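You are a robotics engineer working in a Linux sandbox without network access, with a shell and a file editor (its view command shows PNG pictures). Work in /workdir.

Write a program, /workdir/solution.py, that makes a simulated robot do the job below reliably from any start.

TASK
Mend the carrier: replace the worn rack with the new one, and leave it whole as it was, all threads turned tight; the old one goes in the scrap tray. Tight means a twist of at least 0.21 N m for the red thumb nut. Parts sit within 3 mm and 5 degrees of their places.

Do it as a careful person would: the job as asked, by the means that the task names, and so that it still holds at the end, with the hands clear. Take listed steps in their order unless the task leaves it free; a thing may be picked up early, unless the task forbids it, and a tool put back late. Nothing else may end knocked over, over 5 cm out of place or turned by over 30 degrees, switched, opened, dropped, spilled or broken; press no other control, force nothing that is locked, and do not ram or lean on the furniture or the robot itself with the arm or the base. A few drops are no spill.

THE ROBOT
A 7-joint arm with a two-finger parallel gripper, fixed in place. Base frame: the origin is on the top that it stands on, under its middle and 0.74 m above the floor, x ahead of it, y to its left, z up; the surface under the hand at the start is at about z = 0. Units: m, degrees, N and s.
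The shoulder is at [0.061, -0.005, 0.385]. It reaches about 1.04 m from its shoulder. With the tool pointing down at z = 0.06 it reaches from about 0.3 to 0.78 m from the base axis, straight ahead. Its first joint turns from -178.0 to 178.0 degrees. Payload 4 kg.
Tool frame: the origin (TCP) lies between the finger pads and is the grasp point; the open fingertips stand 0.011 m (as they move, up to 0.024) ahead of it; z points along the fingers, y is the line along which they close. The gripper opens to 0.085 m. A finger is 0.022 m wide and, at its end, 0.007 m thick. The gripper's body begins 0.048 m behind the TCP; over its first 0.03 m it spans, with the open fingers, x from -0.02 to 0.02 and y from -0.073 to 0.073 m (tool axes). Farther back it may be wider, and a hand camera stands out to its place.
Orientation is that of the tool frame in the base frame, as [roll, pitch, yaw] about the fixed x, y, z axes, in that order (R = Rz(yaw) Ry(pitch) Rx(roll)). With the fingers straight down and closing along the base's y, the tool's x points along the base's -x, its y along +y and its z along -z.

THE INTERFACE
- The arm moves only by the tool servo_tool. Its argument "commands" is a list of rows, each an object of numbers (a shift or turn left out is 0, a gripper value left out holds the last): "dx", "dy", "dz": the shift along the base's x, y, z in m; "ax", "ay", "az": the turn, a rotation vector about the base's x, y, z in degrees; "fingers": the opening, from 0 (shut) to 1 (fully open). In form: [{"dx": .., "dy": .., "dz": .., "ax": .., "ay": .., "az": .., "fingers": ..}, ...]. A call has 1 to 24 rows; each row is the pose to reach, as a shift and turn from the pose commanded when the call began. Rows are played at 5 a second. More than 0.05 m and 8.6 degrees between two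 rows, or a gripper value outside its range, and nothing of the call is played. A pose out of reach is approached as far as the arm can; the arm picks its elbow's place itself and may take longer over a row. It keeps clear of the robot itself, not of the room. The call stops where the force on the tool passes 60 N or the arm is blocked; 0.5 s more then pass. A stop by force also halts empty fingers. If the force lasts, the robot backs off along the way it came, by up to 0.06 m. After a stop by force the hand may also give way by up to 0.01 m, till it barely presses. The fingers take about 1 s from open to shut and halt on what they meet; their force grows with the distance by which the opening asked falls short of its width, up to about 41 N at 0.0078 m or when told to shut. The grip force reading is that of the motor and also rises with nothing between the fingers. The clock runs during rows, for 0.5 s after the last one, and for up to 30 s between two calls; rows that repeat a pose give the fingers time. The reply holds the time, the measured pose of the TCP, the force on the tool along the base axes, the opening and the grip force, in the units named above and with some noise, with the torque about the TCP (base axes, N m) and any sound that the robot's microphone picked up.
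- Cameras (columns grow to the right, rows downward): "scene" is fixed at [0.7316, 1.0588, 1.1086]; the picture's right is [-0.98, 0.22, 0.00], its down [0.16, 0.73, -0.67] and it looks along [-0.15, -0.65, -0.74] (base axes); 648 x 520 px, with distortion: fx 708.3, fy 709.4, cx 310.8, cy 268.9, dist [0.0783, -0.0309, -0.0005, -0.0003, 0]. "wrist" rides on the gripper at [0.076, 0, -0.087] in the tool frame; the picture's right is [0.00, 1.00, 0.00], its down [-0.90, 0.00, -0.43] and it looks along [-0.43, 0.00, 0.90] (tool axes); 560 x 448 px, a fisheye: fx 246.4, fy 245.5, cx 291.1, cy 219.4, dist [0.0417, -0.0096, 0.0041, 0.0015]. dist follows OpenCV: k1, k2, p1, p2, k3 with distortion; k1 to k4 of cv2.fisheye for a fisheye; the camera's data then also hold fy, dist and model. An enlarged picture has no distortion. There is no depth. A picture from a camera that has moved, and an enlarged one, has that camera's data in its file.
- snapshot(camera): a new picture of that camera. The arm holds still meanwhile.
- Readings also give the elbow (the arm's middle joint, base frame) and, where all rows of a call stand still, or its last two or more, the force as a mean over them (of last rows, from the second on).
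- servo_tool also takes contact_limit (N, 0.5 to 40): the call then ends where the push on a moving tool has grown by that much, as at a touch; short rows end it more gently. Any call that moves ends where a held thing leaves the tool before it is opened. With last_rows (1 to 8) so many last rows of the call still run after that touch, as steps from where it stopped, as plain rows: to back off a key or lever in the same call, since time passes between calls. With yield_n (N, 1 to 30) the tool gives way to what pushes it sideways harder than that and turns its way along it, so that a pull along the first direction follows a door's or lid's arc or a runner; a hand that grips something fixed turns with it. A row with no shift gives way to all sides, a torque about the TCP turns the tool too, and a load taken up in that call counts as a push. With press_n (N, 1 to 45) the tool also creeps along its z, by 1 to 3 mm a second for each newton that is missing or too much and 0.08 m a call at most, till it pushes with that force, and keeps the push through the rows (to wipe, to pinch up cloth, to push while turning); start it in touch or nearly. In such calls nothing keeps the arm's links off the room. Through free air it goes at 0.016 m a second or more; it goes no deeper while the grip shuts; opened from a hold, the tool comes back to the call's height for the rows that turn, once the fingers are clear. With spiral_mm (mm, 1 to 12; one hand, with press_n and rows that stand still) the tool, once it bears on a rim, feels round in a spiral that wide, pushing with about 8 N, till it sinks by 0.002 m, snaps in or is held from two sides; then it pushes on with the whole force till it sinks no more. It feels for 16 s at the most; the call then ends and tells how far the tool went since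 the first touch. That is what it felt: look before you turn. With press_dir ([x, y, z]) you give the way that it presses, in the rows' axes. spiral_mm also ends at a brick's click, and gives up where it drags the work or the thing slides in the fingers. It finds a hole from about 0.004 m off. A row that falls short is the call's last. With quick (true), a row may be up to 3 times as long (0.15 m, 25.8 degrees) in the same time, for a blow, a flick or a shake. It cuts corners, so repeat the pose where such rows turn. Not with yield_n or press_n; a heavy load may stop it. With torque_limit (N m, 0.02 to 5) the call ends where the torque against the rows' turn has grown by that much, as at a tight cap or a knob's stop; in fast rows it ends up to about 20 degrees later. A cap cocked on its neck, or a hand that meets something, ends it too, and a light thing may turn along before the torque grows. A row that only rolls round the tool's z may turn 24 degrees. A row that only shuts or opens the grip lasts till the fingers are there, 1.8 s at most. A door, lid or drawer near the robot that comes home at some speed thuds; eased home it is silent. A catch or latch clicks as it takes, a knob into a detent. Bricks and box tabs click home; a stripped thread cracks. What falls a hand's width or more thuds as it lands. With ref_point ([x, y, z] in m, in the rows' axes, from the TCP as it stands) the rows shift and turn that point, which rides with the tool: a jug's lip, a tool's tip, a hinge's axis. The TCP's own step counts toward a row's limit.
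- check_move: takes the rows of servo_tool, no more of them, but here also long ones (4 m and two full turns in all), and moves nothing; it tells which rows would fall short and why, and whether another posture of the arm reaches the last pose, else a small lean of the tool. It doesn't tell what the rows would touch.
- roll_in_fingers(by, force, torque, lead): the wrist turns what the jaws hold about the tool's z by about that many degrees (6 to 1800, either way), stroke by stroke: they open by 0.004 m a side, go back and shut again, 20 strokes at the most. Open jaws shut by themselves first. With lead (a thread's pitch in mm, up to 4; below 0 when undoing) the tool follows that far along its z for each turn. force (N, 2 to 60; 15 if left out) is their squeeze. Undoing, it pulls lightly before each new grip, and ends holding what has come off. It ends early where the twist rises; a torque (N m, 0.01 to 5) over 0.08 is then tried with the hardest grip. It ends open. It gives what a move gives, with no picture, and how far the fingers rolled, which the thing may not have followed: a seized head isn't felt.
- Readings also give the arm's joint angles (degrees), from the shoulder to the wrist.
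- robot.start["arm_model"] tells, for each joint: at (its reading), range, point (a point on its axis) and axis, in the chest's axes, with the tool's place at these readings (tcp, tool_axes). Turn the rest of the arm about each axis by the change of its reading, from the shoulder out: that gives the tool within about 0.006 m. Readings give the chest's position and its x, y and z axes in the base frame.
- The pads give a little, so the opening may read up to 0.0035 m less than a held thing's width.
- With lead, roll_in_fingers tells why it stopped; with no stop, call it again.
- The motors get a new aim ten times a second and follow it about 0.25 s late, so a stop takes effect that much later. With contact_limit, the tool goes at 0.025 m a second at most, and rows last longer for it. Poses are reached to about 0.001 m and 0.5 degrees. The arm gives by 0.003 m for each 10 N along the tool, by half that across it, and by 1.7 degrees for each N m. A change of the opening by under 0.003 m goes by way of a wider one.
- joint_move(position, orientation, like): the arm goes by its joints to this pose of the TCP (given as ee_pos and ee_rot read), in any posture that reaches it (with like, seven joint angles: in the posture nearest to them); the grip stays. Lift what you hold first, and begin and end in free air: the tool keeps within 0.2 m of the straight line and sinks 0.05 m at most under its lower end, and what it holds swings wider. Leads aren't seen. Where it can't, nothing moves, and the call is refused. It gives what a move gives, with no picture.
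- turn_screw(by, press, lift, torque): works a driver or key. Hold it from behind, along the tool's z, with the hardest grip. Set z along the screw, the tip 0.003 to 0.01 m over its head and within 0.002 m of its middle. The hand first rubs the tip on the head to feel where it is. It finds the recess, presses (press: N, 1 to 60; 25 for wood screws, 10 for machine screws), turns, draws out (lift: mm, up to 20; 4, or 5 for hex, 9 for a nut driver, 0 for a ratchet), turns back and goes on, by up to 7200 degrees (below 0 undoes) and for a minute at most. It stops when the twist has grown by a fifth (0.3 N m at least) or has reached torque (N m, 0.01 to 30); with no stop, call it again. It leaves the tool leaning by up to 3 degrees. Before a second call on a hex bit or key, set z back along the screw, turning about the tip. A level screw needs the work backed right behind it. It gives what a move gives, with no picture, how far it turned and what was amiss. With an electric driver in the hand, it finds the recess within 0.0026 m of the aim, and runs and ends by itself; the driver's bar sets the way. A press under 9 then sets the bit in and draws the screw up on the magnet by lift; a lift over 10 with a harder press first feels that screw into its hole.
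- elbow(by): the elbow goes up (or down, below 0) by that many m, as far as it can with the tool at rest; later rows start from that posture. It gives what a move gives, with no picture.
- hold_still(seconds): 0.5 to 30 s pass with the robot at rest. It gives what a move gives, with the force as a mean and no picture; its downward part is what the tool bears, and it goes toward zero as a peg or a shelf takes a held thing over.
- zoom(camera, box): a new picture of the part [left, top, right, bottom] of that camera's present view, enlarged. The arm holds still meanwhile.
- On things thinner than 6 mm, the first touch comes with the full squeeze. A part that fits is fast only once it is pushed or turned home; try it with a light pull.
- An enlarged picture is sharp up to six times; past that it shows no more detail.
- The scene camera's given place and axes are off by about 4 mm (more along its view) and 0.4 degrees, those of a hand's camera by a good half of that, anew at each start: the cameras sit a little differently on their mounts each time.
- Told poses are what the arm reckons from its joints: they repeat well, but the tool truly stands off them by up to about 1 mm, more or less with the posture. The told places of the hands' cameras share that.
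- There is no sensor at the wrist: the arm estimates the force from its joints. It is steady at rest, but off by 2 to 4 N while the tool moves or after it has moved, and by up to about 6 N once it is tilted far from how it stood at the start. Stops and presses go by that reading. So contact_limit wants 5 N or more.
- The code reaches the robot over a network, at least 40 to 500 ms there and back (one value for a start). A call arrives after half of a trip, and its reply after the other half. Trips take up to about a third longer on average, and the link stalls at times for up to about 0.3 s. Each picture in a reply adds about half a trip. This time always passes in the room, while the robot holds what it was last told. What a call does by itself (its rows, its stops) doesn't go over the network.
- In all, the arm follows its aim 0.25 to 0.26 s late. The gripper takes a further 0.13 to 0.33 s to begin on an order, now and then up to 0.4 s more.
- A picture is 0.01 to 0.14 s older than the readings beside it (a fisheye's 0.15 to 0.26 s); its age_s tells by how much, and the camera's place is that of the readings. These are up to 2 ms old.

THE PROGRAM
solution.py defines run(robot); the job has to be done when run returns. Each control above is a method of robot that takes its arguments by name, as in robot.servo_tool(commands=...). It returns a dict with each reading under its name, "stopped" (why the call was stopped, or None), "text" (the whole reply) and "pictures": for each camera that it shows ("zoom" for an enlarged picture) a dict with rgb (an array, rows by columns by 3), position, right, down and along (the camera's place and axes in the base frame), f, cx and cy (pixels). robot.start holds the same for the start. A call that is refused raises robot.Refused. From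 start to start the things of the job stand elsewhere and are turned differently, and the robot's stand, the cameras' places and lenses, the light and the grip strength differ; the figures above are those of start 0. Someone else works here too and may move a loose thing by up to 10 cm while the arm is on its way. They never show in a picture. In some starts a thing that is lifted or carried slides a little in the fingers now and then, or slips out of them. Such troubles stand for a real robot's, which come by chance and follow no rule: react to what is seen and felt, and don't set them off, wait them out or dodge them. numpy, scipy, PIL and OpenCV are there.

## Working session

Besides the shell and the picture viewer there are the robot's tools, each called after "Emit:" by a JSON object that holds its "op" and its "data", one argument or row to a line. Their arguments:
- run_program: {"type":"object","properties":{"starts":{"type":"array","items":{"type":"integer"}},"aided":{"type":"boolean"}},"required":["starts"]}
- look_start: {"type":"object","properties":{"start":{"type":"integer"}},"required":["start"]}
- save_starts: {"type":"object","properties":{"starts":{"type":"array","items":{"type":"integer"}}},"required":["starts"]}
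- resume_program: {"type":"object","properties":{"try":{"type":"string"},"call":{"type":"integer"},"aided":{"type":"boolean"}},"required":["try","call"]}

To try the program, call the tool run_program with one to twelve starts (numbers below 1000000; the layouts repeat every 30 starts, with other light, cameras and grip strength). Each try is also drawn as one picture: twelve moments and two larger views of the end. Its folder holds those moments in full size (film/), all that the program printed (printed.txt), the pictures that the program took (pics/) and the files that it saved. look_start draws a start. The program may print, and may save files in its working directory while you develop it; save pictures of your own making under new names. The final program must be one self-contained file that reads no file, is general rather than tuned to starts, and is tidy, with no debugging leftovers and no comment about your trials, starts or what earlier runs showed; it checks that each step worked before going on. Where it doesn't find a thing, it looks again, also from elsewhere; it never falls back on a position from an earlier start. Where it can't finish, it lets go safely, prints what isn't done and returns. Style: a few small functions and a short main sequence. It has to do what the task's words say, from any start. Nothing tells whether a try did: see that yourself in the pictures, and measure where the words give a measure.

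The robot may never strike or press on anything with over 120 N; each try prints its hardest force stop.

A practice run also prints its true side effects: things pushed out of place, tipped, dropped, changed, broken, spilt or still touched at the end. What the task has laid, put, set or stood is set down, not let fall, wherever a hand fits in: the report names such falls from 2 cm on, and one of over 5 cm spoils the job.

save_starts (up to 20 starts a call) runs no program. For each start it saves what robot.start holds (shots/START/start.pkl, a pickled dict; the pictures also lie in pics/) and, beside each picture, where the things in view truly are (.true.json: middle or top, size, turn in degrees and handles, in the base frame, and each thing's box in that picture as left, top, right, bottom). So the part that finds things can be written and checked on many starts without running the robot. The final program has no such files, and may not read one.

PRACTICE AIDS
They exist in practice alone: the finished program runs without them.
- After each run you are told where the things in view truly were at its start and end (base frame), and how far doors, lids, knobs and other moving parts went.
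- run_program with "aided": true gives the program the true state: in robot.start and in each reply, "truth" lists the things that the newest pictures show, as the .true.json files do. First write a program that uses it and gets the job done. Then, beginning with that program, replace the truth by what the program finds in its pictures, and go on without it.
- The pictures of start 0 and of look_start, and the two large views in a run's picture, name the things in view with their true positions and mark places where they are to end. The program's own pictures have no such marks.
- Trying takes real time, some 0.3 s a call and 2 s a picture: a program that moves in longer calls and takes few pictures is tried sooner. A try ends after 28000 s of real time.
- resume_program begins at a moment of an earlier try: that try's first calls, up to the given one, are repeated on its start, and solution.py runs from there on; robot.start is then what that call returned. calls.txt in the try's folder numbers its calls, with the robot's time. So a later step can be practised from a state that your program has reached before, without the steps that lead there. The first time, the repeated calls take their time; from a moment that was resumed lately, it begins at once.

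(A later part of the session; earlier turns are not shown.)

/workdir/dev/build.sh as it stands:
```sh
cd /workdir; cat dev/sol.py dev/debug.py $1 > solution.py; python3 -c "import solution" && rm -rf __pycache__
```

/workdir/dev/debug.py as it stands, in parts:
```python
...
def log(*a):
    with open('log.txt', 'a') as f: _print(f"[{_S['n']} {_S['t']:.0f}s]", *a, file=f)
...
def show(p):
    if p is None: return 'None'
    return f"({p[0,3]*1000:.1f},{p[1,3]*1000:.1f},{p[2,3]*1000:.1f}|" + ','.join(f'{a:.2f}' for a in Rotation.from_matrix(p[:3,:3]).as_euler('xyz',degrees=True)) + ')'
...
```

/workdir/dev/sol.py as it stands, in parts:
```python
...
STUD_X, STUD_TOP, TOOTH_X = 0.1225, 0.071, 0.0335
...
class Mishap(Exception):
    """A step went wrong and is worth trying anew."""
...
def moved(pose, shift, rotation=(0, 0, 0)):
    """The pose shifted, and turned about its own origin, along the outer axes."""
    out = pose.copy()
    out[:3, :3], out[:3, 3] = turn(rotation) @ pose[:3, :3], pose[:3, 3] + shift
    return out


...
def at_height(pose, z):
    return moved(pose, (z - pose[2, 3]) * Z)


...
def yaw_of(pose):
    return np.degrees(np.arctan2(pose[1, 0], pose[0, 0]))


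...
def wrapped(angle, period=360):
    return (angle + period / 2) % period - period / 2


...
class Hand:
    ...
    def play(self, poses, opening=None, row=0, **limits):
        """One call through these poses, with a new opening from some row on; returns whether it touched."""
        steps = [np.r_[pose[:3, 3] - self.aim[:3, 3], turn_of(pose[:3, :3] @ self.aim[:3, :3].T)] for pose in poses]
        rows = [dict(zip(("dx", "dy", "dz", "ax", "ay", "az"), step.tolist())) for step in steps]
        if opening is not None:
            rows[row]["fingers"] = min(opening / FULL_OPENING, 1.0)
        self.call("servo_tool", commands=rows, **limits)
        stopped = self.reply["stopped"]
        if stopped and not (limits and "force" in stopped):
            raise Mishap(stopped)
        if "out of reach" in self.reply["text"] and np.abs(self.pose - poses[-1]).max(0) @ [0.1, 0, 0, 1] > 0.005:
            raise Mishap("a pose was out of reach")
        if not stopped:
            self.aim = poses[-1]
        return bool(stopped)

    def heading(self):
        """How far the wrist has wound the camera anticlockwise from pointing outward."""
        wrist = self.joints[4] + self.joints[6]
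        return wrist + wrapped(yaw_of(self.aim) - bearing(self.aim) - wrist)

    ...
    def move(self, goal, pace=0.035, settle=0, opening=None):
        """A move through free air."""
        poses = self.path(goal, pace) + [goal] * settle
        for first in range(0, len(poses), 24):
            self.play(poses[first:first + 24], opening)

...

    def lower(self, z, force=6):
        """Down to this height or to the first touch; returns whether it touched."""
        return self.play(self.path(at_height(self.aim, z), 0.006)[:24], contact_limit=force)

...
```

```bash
        things = self.nuts + self.blocks + [self.worn, self.new, self.tray]
        known = [(t.kind, t.pose) for t in things if t is not thing and t.pose is not None]
        if self.carrier is not None:
            known += [(BASE, at_height(self.carrier, 0))] + [(STUD, at_height(nut.seat, 0)) for nut in self.nuts]
        return [kind.bulk(pose) for kind, pose in known if tint in (None, kind.tint)]

    def room(self, thing):
        """A measure of how near any of some points comes to the other things."""
        tree = cKDTree(np.vstack(self.others(thing)))
        return lambda points: min(tree.query(points, distance_upper_bound=0.08)[0].min(), 0.08)


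def wide_views(job):
    """Pictures of the bench, from ever new places."""
    for angle in (30, 65, 0, -30):
        yield job.robot.snapshot(camera="scene")["pictures"]["scene"]
        job.hand.survey(angle)
        yield job.hand.look()


def sight_nut(hand, guess):
    pose, agreement = fit(hand.look(NUT, guess), NUT, guess, ON_STUD)
    if agreement < 0.45:
        raise Mishap("no nut to be seen on the stud")
    return pose


def calibrate(hand, sights):
    """Work out how the camera sits from sightings of two nuts; returns where each sighting puts its nut."""
    def tops(unknown):
        mount = moved(ORIGIN, unknown[:3], unknown[3:6])
        mount[:3, 3] += hand.lens["position"] - mount[:3, :3] @ hand.lens["position"]
        return mount, np.array([placed(tool @ mount, top) for _, tool, top in sights])

    def misses(unknown):
        out = [unknown[:3] / 0.003, unknown[3:6] / 0.3]
        for (index, tool, _), top in zip(sights, tops(unknown)[1]):
            miss = top - [*unknown[6 + 2 * index:8 + 2 * index], NUT_SEAT + NUT.height]
            ray = top - placed(tool, hand.lens["position"])
            out.append((miss - 0.7 * ray * (miss @ ray) / (ray @ ray)) / 0.00025)
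        return np.concatenate(out)

    start = np.r_[np.zeros(6), tops(np.zeros(6))[1][:2, :2].ravel()]
    solution = least_squares(misses, start, x_scale=[0.001] * 3 + [0.1] * 3 + [0.001] * 4)
    log('mount', solution.x[:3] * 1000, solution.x[3:6], 'res', np.abs(solution.fun[6:]).max().round(1))  # DEBUG
    if np.abs(solution.fun[6:]).max() > 5:
        raise Mishap("the sightings of the nuts disagree")
    hand.mount, seen = tops(solution.x)
    return seen


def measure_carrier(job, rough):
    """Sight the two nuts from several poses, and set the places of all parts by them."""
    hand = job.hand
    hand.travel(hand_over(rough, 0.14, TOOTH_X), opening=FULL_OPENING)
    hand.mount, sights = ORIGIN, []
    pic = hand.look()
    nuts = [spot(pic, tinted(pic, NUT.tint), NUT, at_height(rough @ pose_at(x * X), NUT_SEAT), 0.06) for x in (-STUD_X, STUD_X)]
    if any(nut is None for nut in nuts) or abs(apart(*nuts) - 2 * STUD_X) > 0.015:
        raise Mishap("the rack that was seen is not on the carrier")
    for index, spin in ((0, None), (1, None), (1, 0), (0, 0), (0, 100), (0, -100)):
        if spin is not None:
            hand.move(hand_over(pose_at(nuts[index][:3, 3], yaw_of(rough) + spin), 0.047), settle=3)
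        seen = sight_nut(hand, nuts[index])
        sights.append((index, hand.pose, placed(np.linalg.inv(hand.pose) @ seen, NUT.height * Z)))
        nuts[index] = pose_at([*seen[:2, 3], NUT_SEAT])
    near, far, over_far, over_near = calibrate(hand, sights)[:4, :2]
    yaw = np.degrees(np.arctan2(*(far - near)[::-1]))
    job.carrier = job.worn.pose = job.worn.seat = job.new.seat = pose_at([*(near + far) / 2, RACK_SEAT], yaw)
    for stud, nut, block, outward in zip((over_near, over_far), job.nuts, job.blocks, (-X, X)):
        nut.pose = nut.seat = pose_at([*stud, NUT_SEAT], yaw)
        block.pose = block.seat = pose_at([*stud, BLOCK_SEAT], yaw) @ pose_at(0.0007 * outward)  # clear of the rack's step


def find_carrier(job, rack):
    """Find the carrier by its worn rack."""
    job.hand.survey(28)
    for pic in wide_views(job):
        rough = spot(pic, tinted(pic, rack.kind.tint), rack.kind._replace(length=0.2), pose_at([0.42, 0.15, RACK_SEAT]), 0.65)
        if rough is not None and lean_needed(rough) == 0 and off_plate(rack.kind.bulk(rough)) > 0.03:
            try:
                return measure_carrier(job, facing(rough, bearing(rough), 180))
            except Mishap as why:
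                print("Looking again:", why)
    raise Mishap("the carrier was not found")


def measure(job, thing, near):
    """How and where a thing lies near a pose, seen from where the hand is; None if it isn't there."""
    wide, best, found = job.hand.look(), 0.55, None
    share = tinted(wide, thing.kind.tint, job.others(thing, thing.kind.tint))
    for kind, level, slope in ways_to_lie(thing.upright):
        rough = spot(wide, share, kind, at_height(near, level), 0.3)
        if rough is None or (level and not kind.long and apart(rough, job.carrier) > 0.17):
            continue
        rough = facing(rough, bearing(rough) if kind.long else yaw_of(job.carrier), kind.period) @ moved(ORIGIN, 0, slope * Y)
        pic = wide if kind.long else job.hand.look(kind, rough)
        pose, agreement = fit(pic, kind, rough, PERCHED if level else RESTING)
        if agreement > best:
            best, found = agreement, (kind, pose if level else at_height(pose, 0))
        if best > (0.72 if kind.long else 0.85):
            break
    return found


def inspect(job, thing, pose):
    """Measure a thing from close by, following it if it lies elsewhere; None if it isn't there."""
    for _ in range(3):
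        if off_plate(pose[None, :3, 3]) < 0.02 or lean_needed(pose) > 35:
            return None
        below = pose_at([*pose[:2, 3], 0], yaw_of(pose))
        view = hand_over(below, 0.2, TOOTH_X) if thing.kind.long else hand_over(below, CARRY_HEIGHT + pose[2, 3] / 2)
        job.hand.travel(leaning(view), opening=FULL_OPENING)
        found = measure(job, thing, below)
        if found is None or apart(found[1], pose) < 0.03:
            return found
        pose = found[1]


def search(job, thing):
    """The places where a thing may lie: where it was last, then wherever it shows from high up."""
    if thing.pose is not None:
        yield thing.pose
    known = job.others(thing, thing.kind.tint)
    for pic in wide_views(job):
        rough = spot(pic, tinted(pic, thing.kind.tint, known), thing.upright, pose_at([0.42, 0.15, 0]), 0.65)
        if rough is not None:
            job.hand.survey(bearing(rough), radius(rough) - 0.03)
            found = measure(job, thing, rough)
            if found:
                yield found[1]
            known.append(thing.upright.bulk(rough))


def locate(job, thing):
    """Measure how and where a loose thing lies now."""
    for rough in search(job, thing):
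        found = inspect(job, thing, rough)
        if found:
            thing.kind, thing.pose = found
            log('located', thing.name, thing.kind.roll, show(thing.pose))  # DEBUG
            return
    raise Mishap(f"{thing.name} was not found")


def free_place(job, thing, hand_at):
    """The nearest place by the carrier with room for the thing and the hand, which hand_at puts there."""
    back = np.sign((np.linalg.inv(job.carrier) @ job.tray.pose)[1, 3])
    room, hand = job.room(thing), hull(thing.kind.width + 0.022)
    body = thing.kind.bulk(ORIGIN)[::7]

    def cost(place):
        tool = hand_at(place)
        points = placed(tool @ job.held, body)
        wrist = radius(tool @ pose_at(-HAND_LENGTH * Z))
        lack = max(0.045 - room(points), 0.025 - room(placed(tool, hand)), 0.1 - off_plate(points), 0.3 - wrist, radius(tool) - 0.68, 0)
        return apart(tool, job.hand.pose) + 20 * lack

    grid = product(np.arange(-0.26, 0.27, 0.02), back * np.arange(-0.25, 0.12, 0.02))
    return min((at_height(job.carrier @ pose_at([x, y, 0]), 0) for x, y in grid), key=cost)


# ---------------------------------------------------------------- handling

def note_hold(job, kind, pose):
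    """Keep how the gripped part sits: the pads leave it free to slide and to pitch."""
    held = np.linalg.inv(job.hand.pose) @ pose
    pitch = np.arctan2(-held[0, 2], -held[2, 2])
    shows = abs(pitch) * kind.length > 0.0015
    job.held = moved(hand_over(ORIGIN, 0), held[:3, 3] * [1, 0, 1], np.degrees(pitch) * shows * Y)
    job.hand.cruise = CARRY_HEIGHT + max(kind.bulk(job.held)[:, 2].max() - GRIP_HEIGHT, 0)


def check_hold(job, thing):
    """Measure how the thing sits in the fingers now."""
    hand = job.hand
    if not hand.holds(thing.kind):
        raise Mishap(f"{thing.name} is not in the fingers")
    guess = hand.pose @ job.held
    pose, agreement = fit(hand.look(thing.kind, guess), thing.kind, guess, GRIPPED, (hand.pose[:3, 0], Z))
    log('held', thing.name, show(np.linalg.inv(hand.pose) @ pose @ hand_over(ORIGIN, 0)), round(agreement, 2))  # DEBUG
    if agreement < 0.3:
        raise Mishap(f"{thing.name} cannot be made out in the fingers")
    note_hold(job, thing.kind, pose)


def grips(kind):
    """Poses of the hand on a part, the handiest first."""
    height = max(GRIP_HEIGHT, (kind.height + 0.005) * bool(kind.roll))
    if kind.long:
        return [hand_over(ORIGIN, height, offset) for offset in (TOOTH_X, -TOOTH_X)]
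    spins = sorted((spin for spin in range(-90, 91, 15) if spin % kind.period == 0), key=abs)
    return [hand_over(pose_at(0, spin), height, pitch=-25 * (kind.roll == 180)) for spin in spins]


def close_on(job, thing, choices):
    """Come down round the thing, with the grip that has most room, and shut the fingers."""
    hand, opening, room = job.hand, thing.kind.width + 0.022, job.room(thing)
    tool = leaning(max((thing.pose @ grip for grip in choices),
                       key=lambda tool: min(room(placed(tool, hull(opening))), 0.012) - 0.0005 * lean_needed(tool)))
    axes = thing.pose[:3, :3].T @ tool[:3, :3]
    tool = moved(tool, (0.035 * abs(axes[2, 1]) + 0.011 * abs(axes[2, 0]) - 0.024 * (1 + axes[2, 2])) * Z
                 - 0.018 * thing.pose[:3, :2] @ axes[:2, 2])
    hand.travel(moved(tool, 0.045 * Z), opening=opening)
    if hand.lower(tool[2, 3]) and hand.pose[2, 3] > tool[2, 3] + 0.002:
        raise Mishap(f"the fingers met something on the way to {thing.name}")
    hand.move(tool)
    hand.grip(0)
    if not hand.holds(thing.kind):
        hand.grip(opening)
        raise Mishap(f"the fingers missed {thing.name}")


def pick_up(job, thing, choices=None):
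    """Grip a thing as it lies and lift it, drawing it out first if it lies under the robot's plate."""
    hand = job.hand
    close_on(job, thing, choices or grips(thing.kind))
    note_hold(job, thing.kind, thing.pose)
    away = turn(bearing(thing.pose) * Z) @ X
    out = next(d for d in np.arange(0, 0.5, 0.01) if off_plate(thing.kind.bulk(thing.pose) + d * away) > 0.015)
    if out:
        hand.move(moved(hand.aim, 0.01 * Z))
        hand.move(moved(hand.aim, out * away), pace=0.015)
    hand.rise(pace=0.008 if thing.on_carrier() else 0.025)


def let_go(job, thing, pose):
    """Open the fingers and draw the hand back."""
    hand = job.hand
    hand.grip(thing.kind.width + 0.012)
    thing.pose, job.held, hand.cruise = pose, None, CARRY_HEIGHT
    if hand.aim[2, 2] > -0.9:
        hand.move(hand.aim @ pose_at(-0.05 * Z), pace=0.006)
    hand.rise()


def put_down(job, thing, place):
    """Set the held thing down level at this place."""
    hand = job.hand
    hand.travel(at_height(place @ np.linalg.inv(job.held), hand.cruise))
    check_hold(job, thing)
    tool = place @ np.linalg.inv(job.held)
    hand.move(moved(tool, 0.045 * Z), pace=0.025)
    if not hand.lower(tool[2, 3] - 0.008) or hand.pose[2, 3] > tool[2, 3] + 0.008:
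        raise Mishap(f"{thing.name} did not come to rest")
    log('put down', (hand.pose[2, 3] - tool[2, 3]) * 1000)  # DEBUG
    let_go(job, thing, place)


def set_aside(job, thing):
    put_down(job, thing, free_place(job, thing, lambda place: place @ np.linalg.inv(job.held)))


def tip_over(job, thing):
    """Give a fallen part a quarter turn: set it down leaning past its balance."""
    hand, kind = job.hand, thing.kind
    spin = kind.roll if kind.roll % 180 else 90 * kind.long

    def hand_at(place):
        return leaning(hand_over(pose_at(place[:3, 3], bearing(place) + spin), 0.035), 55)

    pick_up(job, thing)
    place = free_place(job, thing, hand_at)
    hand.rise(CARRY_HEIGHT + 0.025)
    hand.travel(at_height(hand_at(place), CARRY_HEIGHT + 0.025))
    if not hand.lower(0.012):
        raise Mishap(f"{thing.name} did not come to rest")
    hand.move(moved(hand.aim, 0.004 * Z))
    let_go(job, thing, pose_at(place[:3, 3], wrapped(yaw_of(hand.aim) - bearing(place), 180) + bearing(place)))


def take(job, thing, choices=None):
    """Get a part into the hand, from its stud or from wherever it lies."""
    for _ in range(5):
        if not thing.on_stud():
            locate(job, thing)
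        if thing.kind is NUT and thing.on_stud():
            return unscrew(job, thing)
        if not thing.kind.roll:
            return pick_up(job, thing, choices)
        tip_over(job, thing)
    raise Mishap(f"{thing.name} will not lie on its foot")


def lower_onto_stud(job, thing, seat):
    """Line the held part up over its seat and lower it, trying a little to each side if it catches."""
    hand = job.hand
    for x, y, spin in NUDGES:
        aim = seat @ pose_at([x, y, 0], spin)
        hand.travel(at_height(aim, STUD_TOP + 0.017) @ np.linalg.inv(job.held), settle=1)
        check_hold(job, thing)
        hand.move(at_height(aim, STUD_TOP + 0.006) @ np.linalg.inv(job.held), pace=0.006, settle=2)
        log('align', show(np.linalg.inv(aim) @ hand.pose @ job.held))  # DEBUG
        bottom = (aim @ np.linalg.inv(job.held))[2, 3]
        touched = hand.lower(bottom - 0.005, 8)
        log('lowered', touched, (hand.pose[2, 3] - bottom) * 1000, show(np.linalg.inv(aim) @ hand.pose @ job.held))  # DEBUG
        if touched and abs(hand.pose[2, 3] - bottom) < 0.0025:
            return
        hand.rise(pace=0.008)
    raise Mishap(f"{thing.name} does not go down onto its seat")


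# ---------------------------------------------------------------- screwing

def stroke(hand, nut, way):
    """Take a new grip on a nut on its stud, and turn it: way is 1 to undo and -1 to do up."""
    hand.grip(NUT.width + 0.012)
    start = hand_over(pose_at(nut.pose[:3, 3], bearing(hand.aim) - way * STROKE / 2))
    hand.play(hand.roll(-way * STROKE / 2) + [start] * 2, opening=0, row=-1)
    if not hand.holds(NUT):
        raise Mishap(f"the fingers missed {nut.name}")
    hand.play(hand.roll(way * STROKE / 2))
    nut.pose = at_height(nut.seat, min(nut.pose[2, 3] + way * PITCH * STROKE / 360, THREAD_END))


def comes_free(hand):
    """Whether the gripped nut follows a light pull."""
    before, height = hand.aim, hand.pose[2, 3]
    hand.move(at_height(before, height + 0.003), settle=2)
    if hand.pose[2, 3] > height + 0.0018 and hand.holds(NUT):
        return True
    hand.move(before)
    return False


def unscrew(job, nut):
    """Undo a nut and lift it off."""
    hand = job.hand
    nut.pose = at_height(nut.seat, nut.pose[2, 3])
    close_on(job, nut, [hand_over(ORIGIN)])
    for _ in range(14):
        stroke(hand, nut, 1)
        if nut.pose[2, 3] > THREAD_END - 0.0005 and comes_free(hand):
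            job.held = hand_over(ORIGIN)
            return hand.rise(pace=0.01)
    raise Mishap(f"{nut.name} does not come off")


def sight_height(hand, nut):
    """Let go of a nut on its stud and measure how high it stands."""
    hand.grip(NUT.width + 0.012)
    poses = hand.roll(0)
    hand.play(poses + poses[-1:] * 2)
    seen = sight_nut(hand, nut.pose)
    ray = placed(seen, NUT.height * Z) - placed(hand.pose, hand.lens["position"])
    height = seen[2, 3] + ray[2] * ((nut.seat - seen)[:2, 3] @ ray[:2]) / (ray[:2] @ ray[:2])
    log('nut height', show(seen), 'expected', show(nut.pose), 'height', round(height * 1000, 2))  # DEBUG
    return height


def run_down(job, nut):
    """Start the held nut on the end of its stud and turn it down till it is nearly home."""
    hand = job.hand
    nut.pose, job.held, hand.cruise = at_height(nut.seat, THREAD_END - PITCH * STROKE / 360), None, CARRY_HEIGHT
    hand.move(at_height(hand.aim, hand.pose[2, 3] - 0.001))
    hand.play(hand.roll(STROKE / 2))
    hand.play(hand.roll(-STROKE / 2))
    while nut.pose[2, 3] > NUT_SEAT + 0.0015:
        stroke(hand, nut, -1)
    if sight_height(hand, nut) > nut.pose[2, 3] + 0.003:
        nut.pose = at_height(nut.seat, THREAD_END)
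        raise Mishap(f"{nut.name} has not taken the thread")


def tighten(hand, nut):
    for _ in range(3):
        hand.grip(0)
        hand.call("roll_in_fingers", by=720, lead=1000 * PITCH, torque=TIGHT)
        if "rose to the torque" in hand.reply["text"]:
            nut.pose = nut.seat
            if sight_height(hand, nut) > NUT_SEAT + 0.002:
                raise Mishap(f"{nut.name} has jammed short of its seat")
            return hand.rise()
    raise Mishap(f"{nut.name} does not get tight")


# ---------------------------------------------------------------- the steps

def bring_near(job, rack):
    """See that the rack lies where the hand can take it upright."""
    locate(job, rack)
    if lean_needed(hand_over(rack.pose, offset=TOOTH_X)):
        pick_up(job, rack)
        set_aside(job, rack)


def take_off(job, part):
    if part.on_carrier():
        take(job, part)
        set_aside(job, part)


def scrap(job, rack):
    """Lay the rack in the tray, gripped so that the arm reaches there."""
    locate(job, job.tray)
    side = -1 if radius(job.tray.pose) > 0.5 else 1
    place = at_height(facing(job.tray.pose, yaw_of(job.carrier), 180), TRAY_FLOOR) @ pose_at(0.012 * side * X)
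    lean = 1.3 * lean_needed(hand_over(place, offset=side * TOOTH_X))
    take(job, rack, [hand_over(ORIGIN, offset=side * TOOTH_X, pitch=lean)])
    put_down(job, rack, place)


def put_on(job, part):
    take(job, part)
    lower_onto_stud(job, part, part.seat)
    let_go(job, part, part.seat)


def screw_on(job, nut):
    take(job, nut)
    lower_onto_stud(job, nut, at_height(nut.seat, THREAD_END))
    run_down(job, nut)
    tighten(job.hand, nut)


def make_safe(job, thing):
    """After a mishap: set down what is still held, or else open the fingers; returns whether the thing was lost."""
    hand, lost = job.hand, job.held is not None and not job.hand.holds(thing.kind)
    if job.held is not None and not lost:
        hand.rise(pace=0.015)
        hand.straighten()
        set_aside(job, thing)
        return False
    if lost:
        thing.pose, job.held = pose_at([*(hand.pose @ job.held)[:2, 3], 0], yaw_of(job.carrier)), None
    if hand.reply["finger_force"] > 5:
        hand.grip(thing.kind.width + 0.016)
    hand.cruise = CARRY_HEIGHT
    hand.rise(CARRY_HEIGHT + 0.03 * lost, pace=0.015)
    return lost


def persist(job, step, thing):
    """Do a step with a thing, starting it anew after a mishap; returns whether it got done."""
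    lost = False
    for attempt in range(6):
        try:
            if attempt:
                lost = make_safe(job, thing) or lost
            job.hand.straighten()
            if lost:
                locate(job, thing)
                lost = False
            log('STEP', step.__name__, thing.name, attempt)  # DEBUG
            step(job, thing)
            return True
        except Mishap as why:
            print("Amiss:", why)
    return False


def plan(job):
    steps = [(find_carrier, job.worn), (locate, job.tray), (bring_near, job.new)]
    steps += [(take_off, part) for pair in zip(job.nuts, job.blocks) for part in pair]
    steps += [(scrap, job.worn)] + [(put_on, part) for part in (job.new, *job.blocks)]
    return steps + [(screw_on, nut) for nut in job.nuts]


def run(robot):
    job = Job(robot)
    steps = plan(job)
    while steps and persist(job, *steps[0]):
        steps.pop(0)
    try:
        if steps:
            make_safe(job, steps[0][1])
        job.hand.rise(0.2)
    except Mishap as why:
        print("The hand could not be cleared:", why)
    for step, thing in steps:
        print(f"Not done: {step.__name__.replace('_', ' ')}, {thing.name}")
    if not steps:
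        print("The carrier is mended.")
E
cat > dev/x2.py <<'E'

# ---- test: tip parts over on purpose, then right them
def _truth(job, name):
    r = job.robot.snapshot(camera="wrist")
    log('TRUTH', [(t['centre'], t.get('yaw'), t.get('tilt')) for t in r['truth'] if t['name'] == name])
_names = {'red': 'red thumb nut', 'green': 'green end block', 'white': 'rack'}
def _force_tip(job, thing, roll):
    locate(job, thing)
    up = thing.kind
    if thing.kind.roll == 0:
        thing.kind = thing.kind._replace(roll=roll)
    elif roll is not None:
        thing.kind = thing.kind._replace(roll=-thing.kind.roll)
    tip_over(job, thing)
    thing.kind = up
    _truth(job, _names[thing.kind.tint])
def tips_nut(job, nut):
    _force_tip(job, nut, 180)
    job.hand.travel(hand_over(at_height(nut.pose, 0), CARRY_HEIGHT), opening=FULL_OPENING)
    _truth(job, 'red thumb nut')
    _force_tip(job, nut, 1)
    job.hand.travel(hand_over(at_height(nut.pose, 0), CARRY_HEIGHT), opening=FULL_OPENING)
    _truth(job, 'red thumb nut')
def right(job, thing):
    take(job, thing); set_aside(job, thing); _truth(job, _names[thing.kind.tint])
def tips_rack(job, rack):
    _force_tip(job, rack, 90)
    _force_tip(job, rack, 1)
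def tips_block(job, block):
    _force_tip(job, block, 180)
def persist(job, step, thing, _p=persist):
    _p(job, step, thing); return True
def plan(job):
    k = int(job.robot.start['ee_pos'][0] * 1e4) % 2
    steps = [(find_carrier, job.worn), (locate, job.tray), (bring_near, job.new)]
    return steps + [(tips_rack, job.new), (right, job.new), (take_off, job.nuts[1]), (tips_nut, job.nuts[1]), (right, job.nuts[1]), (take_off, job.blocks[1]), (tips_block, job.blocks[1]), (right, job.blocks[1])]
E
sed -i 's/for attempt in range(6):/for attempt in range(ATTEMPTS):/; s/^NUDGES = /ATTEMPTS = 6\nNUDGES = /' dev/sol.py; echo "ATTEMPTS = 1" >> dev/x2.py
sed -i "s/def on_carrier(self):/def on_carrier(self):/" dev/sol.py
python3 - <<'E'
s=open('/workdir/dev/sol.py').read()
s=s.replace("        return self.pose[2, 3] > 0.01","        return self.pose is not None and self.pose[2, 3] > 0.01")
open('/workdir/dev/sol.py','w').write(s)
d=open('/workdir/dev/debug.py').read()
d=d.replace("""kind.tint, show(pose), f'q""","""kind.tint, kind.roll, show(pose), f'q""")
d=d.replace("kind.tint, kind.length, pose, ts)","kind.tint, kind.length, pose, ts, kind.roll)")
open('/workdir/dev/debug.py','w').write(d)
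E
sh dev/build.sh dev/x2.py && python3 - <<'E'
import sys; sys.path.insert(0,'/workdir/dev')
exec(open('/workdir/dev/off.py').read())
for k in (NUT,BLOCK,NEW_RACK): print([(l.roll,l.width,l.height,len(l.edges)) for l,z,s in ways_to_lie(k) if z==0])
print(np.allclose(hand_over(ORIGIN),np.linalg.inv(hand_over(ORIGIN))))
E
```

```text
[(0, 0.03, 0.016, 120), (180, 0.03, 0.016, 132), (90, 0.016, 0.03, 408), (-90, 0.016, 0.03, 408)]
[(0, 0.042, 0.024, 228), (90, 0.024, 0.042, 204)]
[(0, 0.034, 0.036, 598), (90, 0.036, 0.034, 550), (-90, 0.036, 0.034, 550), (180, 0.034, 0.036, 550)]
True
```

```bash
cd /workdir && grep -h -E ' align| lowered' runs/011_start{2,4,7,9}/log.txt | sed 's/^\[[^]]*\] //' | paste - - | cut -c1-150; grep -h ' lowered' runs/011_*/log.txt | awk '{printf "%.1f ", $5}'; echo; grep -h 'out of reach' runs/0*/log.txt runs/009*/printed.txt | sed 's/.*out of reach/OOR/' | cut -c1-260 | sort | uniq | head -5
```

```text
align (-0.2,-0.2,54.4|0.00,-0.05,-0.06)	lowered True 0.14664922238873113 (0.3,0.1,0.2|-0.00,0.05,-0.06)
align (-1.2,0.2,42.1|-0.00,-0.10,-0.06)	lowered True -0.348261818023346 (-0.5,0.2,-0.3|-0.00,-0.10,-0.06)
align (0.2,-0.0,42.9|0.10,-0.10,0.24)	lowered True -0.36647021258493645 (-0.9,0.1,-0.4|0.00,-0.10,0.24)
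align (0.8,0.1,11.5|-0.00,-0.20,-0.26)	lowered True -0.09656071066320437 (0.1,0.1,-0.1|-0.00,-0.20,-0.26)
align (-0.2,0.2,11.2|-0.10,0.10,-0.16)	lowered True 0.2853741651762526 (0.7,0.1,0.3|0.00,0.00,-0.16)
align (-1.2,0.4,54.9|-0.20,0.30,-0.00)	lowered True 0.4840366657042558 (0.2,-0.6,0.6|-0.10,0.20,0.10)
align (-1.4,0.3,42.1|0.10,-0.10,-0.00)	lowered True -0.5721115820467859 (0.2,-0.4,-0.6|0.10,-0.10,-0.00)
align (-1.3,1.2,43.2|-0.10,-0.00,-0.10)	lowered True 0.06645050930286639 (-1.1,-0.2,0.1|0.00,0.10,-0.10)
align (-0.1,1.0,11.4|0.00,0.10,-0.10)	lowered True -0.3074864705420455 (0.2,-0.8,-0.3|-0.10,-0.00,-0.10)
align (-0.4,-0.1,11.4|0.10,0.20,-0.00)	lowered True -0.12649247264753805 (0.6,-0.6,-0.1|-0.00,0.00,-0.00)
align (-1.4,-1.4,54.5|0.10,0.50,0.27)	lowered True -0.14123153830049306 (0.3,-0.0,-0.1|0.00,0.10,-0.13)
align (-1.2,-0.6,42.7|-0.10,0.40,0.37)	lowered True -0.570429610814896 (0.6,-0.1,-0.6|-0.00,0.30,0.37)
align (-1.9,-0.5,42.9|-0.00,0.00,-0.13)	lowered True -0.6358230759339265 (-0.8,-0.0,-0.6|-0.00,0.00,-0.13)
align (-0.8,-1.1,11.4|-0.10,0.10,-0.13)	lowered True 6.090240898363519 (-1.3,-0.8,6.1|-0.10,0.10,-0.13)
align (0.4,-0.1,11.1|-0.10,0.10,-0.13)	lowered True 0.8539321712039 (-0.2,0.3,0.9|-0.10,0.10,-0.13)
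align (-0.1,-0.1,11.2|0.10,0.00,-0.13)	lowered True 0.4649435820121006 (0.2,0.1,0.5|0.10,0.00,-0.13)
align (-0.7,0.9,54.4|-0.30,-0.00,-0.41)	lowered True -1.2098403410166214 (1.0,0.3,-0.7|-0.30,-0.80,-0.01)
align (-0.9,0.4,42.9|0.30,0.80,-0.21)	lowered True -0.11942518007622416 (0.2,0.5,-0.1|0.30,0.70,-0.21)
align (-1.4,0.4,43.3|-0.00,0.00,-0.21)	lowered True -0.13622822121656109 (-1.4,0.2,-0.1|-0.00,0.00,-0.21)
align (-0.3,-0.1,11.1|-0.10,0.00,0.19)	lowered True 0.46219470047292877 (1.0,0.4,0.5|0.00,-0.10,0.19)
align (-0.2,0.6,11.4|0.10,0.10,-0.21)	lowered True 0.38765062567397424 (0.3,0.5,0.4|0.20,0.00,-0.21)
-0.1 -0.1 -0.3 0.4 0.1 32.9 48.1 -0.4 -0.1 -0.7 -0.1 35.6 37.3 -0.3 -0.3 0.5 -0.4 0.2 -0.5 0.1 -0.3 -0.4 -0.1 0.3 0.5 -0.6 0.1 -0.3 -0.1 -0.2 -0.5 -0.0 -0.2 0.6 -0.1 -0.6 -0.6 6.1 0.9 0.5 -0.1 -0.2 -0.1 5.8 5.4 5.7 0.2 0.3 -1.2 -0.1 -0.1 0.5 0.4 
OOR
OOR,approached as far as the arm can:row 1
OOR,approached as far as the arm can:row 1 (row 1:joint 1 at its end (1 is at the shoulder); short by 0.004 m and 4.0 degrees)
OOR,approached as far as the arm can:row 1 (row 1:joint 4 at its end (1 is at the shoulder); short by 0.018 m and 1.0 degrees)|stops so far:2
OOR,approached as far as the arm can:row 1 (row 1:joint 4 at its end (1 is at the shoulder); short by 0.021 m and 1.0 degrees)|stops so far:2
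```

```bash
cd /workdir && cat > dev/ed.py <<'E'
s=open('/workdir/dev/sol.py').read()
def rep(a,b):
    global s
    assert s.count(a)==1,(s.count(a),a)
    s=s.replace(a,b,1)
def cut(a,b,new):
    global s
    assert s.count(a)==1,(s.count(a),a)
    i=s.index(a); j=s.index(b,i+1) if b else len(s)
    s=s[:i]+new+s[j:]
def save(): open('/workdir/dev/sol.py','w').write(s)
E
python3 - <<'E'
exec(open('/workdir/dev/ed.py').read())
cut('''        stopped = self.reply["stopped"]''','''    def heading''','''        stopped = self.reply["stopped"]
        if stopped and not (limits and "force" in stopped):
            raise Mishap(stopped)
        if "out of reach" not in self.reply["text"]:
            self.aim = at_height(poses[-1], self.pose[2, 3]) if stopped else poses[-1]
        elif np.abs(self.pose - poses[-1]).max(0) @ [0.1, 0, 0, 1] > 0.005:
            raise Mishap("a pose was out of reach")
        return bool(stopped)

''')
rep('''    def lower(self, z''','''    def hone(self, goal):
        """Ease down to the goal, and make up for what friction in the joints leaves of the way."""
        self.move(moved(goal, 0.002 * Z), pace=0.005, settle=2)
        log('hone', show(np.linalg.inv(goal) @ self.pose))  # DEBUG
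        shift = (goal - self.pose)[:3, 3] * [1, 1, 0] - 0.002 * Z
        self.move(moved(self.aim, shift, wrapped(yaw_of(goal) - yaw_of(self.pose)) * Z), settle=2)

    def lower(self, z''')
rep('''        hand.move(at_height(aim, STUD_TOP + 0.006) @ np.linalg.inv(job.held), pace=0.006, settle=2)''','''        hand.hone(at_height(aim, STUD_TOP + 0.004) @ np.linalg.inv(job.held))''')
save()
E
sh dev/build.sh dev/x2.py
```

```text
(no output)
```

Emit:
{"op": "run_program", "data": {
  "starts": [4,8,14],
  "aided": true
}}

```text
start 4: the program ran to its end; ended at 402 s after 177 calls; force stops 2, the hardest at 60 N; side effects: none; picture: runs/012_start4/film.png
truly, at the start (base frame, m): rack middle [0.621, 0.371, 0.018], turned -23.0 degrees; green end block middle [0.486, 0.281, 0.046], turned -135.0 degrees; green end block middle [0.313, 0.108, 0.046], turned -135.0 degrees; red thumb nut middle [0.486, 0.281, 0.066], turned -135.0 degrees; red thumb nut middle [0.313, 0.108, 0.066], turned -135.0 degrees; worn rack middle [0.4, 0.194, 0.04], turned -135.0 degrees; mend scrap top [0.283, -0.099, 0.004], turned -135.0 degrees; leaflet middle [0.626, -0.058, 0.133], turned -146.0 degrees
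truly, at the end (base frame, m): rack middle [0.646, 0.324, 0.018], turned -138.0 degrees; green end block middle [0.486, 0.281, 0.046], turned -136.0 degrees; green end block middle [0.313, 0.108, 0.046], turned -135.0 degrees; red thumb nut middle [0.486, 0.281, 0.073], turned 68.0 degrees; red thumb nut middle [0.313, 0.108, 0.066], turned -135.0 degrees; worn rack middle [0.4, 0.194, 0.04], turned -135.0 degrees; leaflet middle [0.626, -0.058, 0.133], turned -146.0 degrees
[143 353s] Amiss: the far nut does not come off
[160 374s] Amiss: stopped in row 5: the held thing left the tool; the commanded pose is now the measured one
[167 385s] Amiss: stopped in row 1: the arm was blocked; the commanded pose is now the measured one
[174 397s] Amiss: stopped in row 7: the force on the tool passed its limit at 60 N (the readings are from after the stop); the commanded pose is now the measured one
[175 399s] Amiss: stopped in row 2: the force on the tool passed its limit at 60 N (the readings are from after the stop); the commanded pose is now the measured one
[176 400s] Amiss: stopped in row 2: the held thing left the tool; the commanded pose is now the measured one
[177 402s] The carrier is mended.

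start 8: the program ran to its end; ended at 415 s after 223 calls; force stops 0; side effects: none; picture: runs/012_start8/film.png
truly, at the start (base frame, m): rack middle [0.119, 0.361, 0.018], turned 164.0 degrees; green end block middle [0.308, 0.245, 0.046], turned 0.0 degrees; green end block middle [0.553, 0.245, 0.046], turned 0.0 degrees; red thumb nut middle [0.308, 0.245, 0.066], turned 0.0 degrees; red thumb nut middle [0.553, 0.245, 0.066], turned 0.0 degrees; worn rack middle [0.43, 0.245, 0.04], turned 0.0 degrees; mend scrap top [0.72, 0.37, 0.004], turned 0.0 degrees
truly, at the end (base frame, m): rack middle [0.649, 0.054, 0.018], turned 180.0 degrees; green end block middle [0.308, 0.245, 0.046], turned 0.0 degrees; green end block middle [0.47, 0.355, 0.012], turned -180.0 degrees; red thumb nut middle [0.308, 0.245, 0.066], turned 0.0 degrees; red thumb nut middle [0.65, 0.235, 0.008], turned -112.0 degrees; worn rack middle [0.43, 0.245, 0.04], turned 0.0 degrees; mend scrap top [0.72, 0.37, 0.004], turned 0.0 degrees; leaflet middle [0.395, 0.588, 0.133], turned 5.0 degrees; scrap tray middle [0.72, 0.37, 0.018], turned 0.0 degrees
[122 276s] Amiss: a pose was out of reach
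[223 414s] The carrier is mended.

start 14: the program ran to its end; ended at 228 s after 107 calls; force stops 0; side effects: none; picture: runs/012_start14/film.png
truly, at the start (base frame, m): rack middle [0.806, 0.28, 0.018], turned -65.0 degrees; green end block middle [0.628, 0.281, 0.046], turned -135.0 degrees; green end block middle [0.454, 0.108, 0.046], turned -135.0 degrees; red thumb nut middle [0.628, 0.281, 0.066], turned -135.0 degrees; red thumb nut middle [0.454, 0.108, 0.066], turned -135.0 degrees; worn rack middle [0.541, 0.194, 0.04], turned -135.0 degrees; mend scrap top [0.424, -0.099, 0.004], turned -135.0 degrees; scrap tray middle [0.424, -0.099, 0.018], turned -135.0 degrees; leaflet middle [0.753, -0.103, 0.133], turned -133.0 degrees
truly, at the end (base frame, m): rack middle [0.505, 0.456, 0.018], turned 45.0 degrees; green end block middle [0.628, 0.281, 0.046], turned -135.0 degrees; green end block middle [0.454, 0.108, 0.046], turned -135.0 degrees; red thumb nut middle [0.628, 0.281, 0.067], turned 32.0 degrees; red thumb nut middle [0.454, 0.108, 0.066], turned -135.0 degrees; worn rack middle [0.541, 0.194, 0.04], turned -135.0 degrees; mend scrap top [0.424, -0.099, 0.004], turned -135.0 degrees; leaflet middle [0.753, -0.103, 0.133], turned -133.0 degrees
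[102 221s] Amiss: a pose was out of reach
[103 223s] Amiss: stopped in row 4: the held thing left the tool; the commanded pose is now the measured one
[104 224s] Amiss: a pose was out of reach
[105 225s] Amiss: a pose was out of reach
[106 226s] Amiss: a pose was out of reach
[107 228s] Amiss: a pose was out of reach
[107 228s] The carrier is mended.
```

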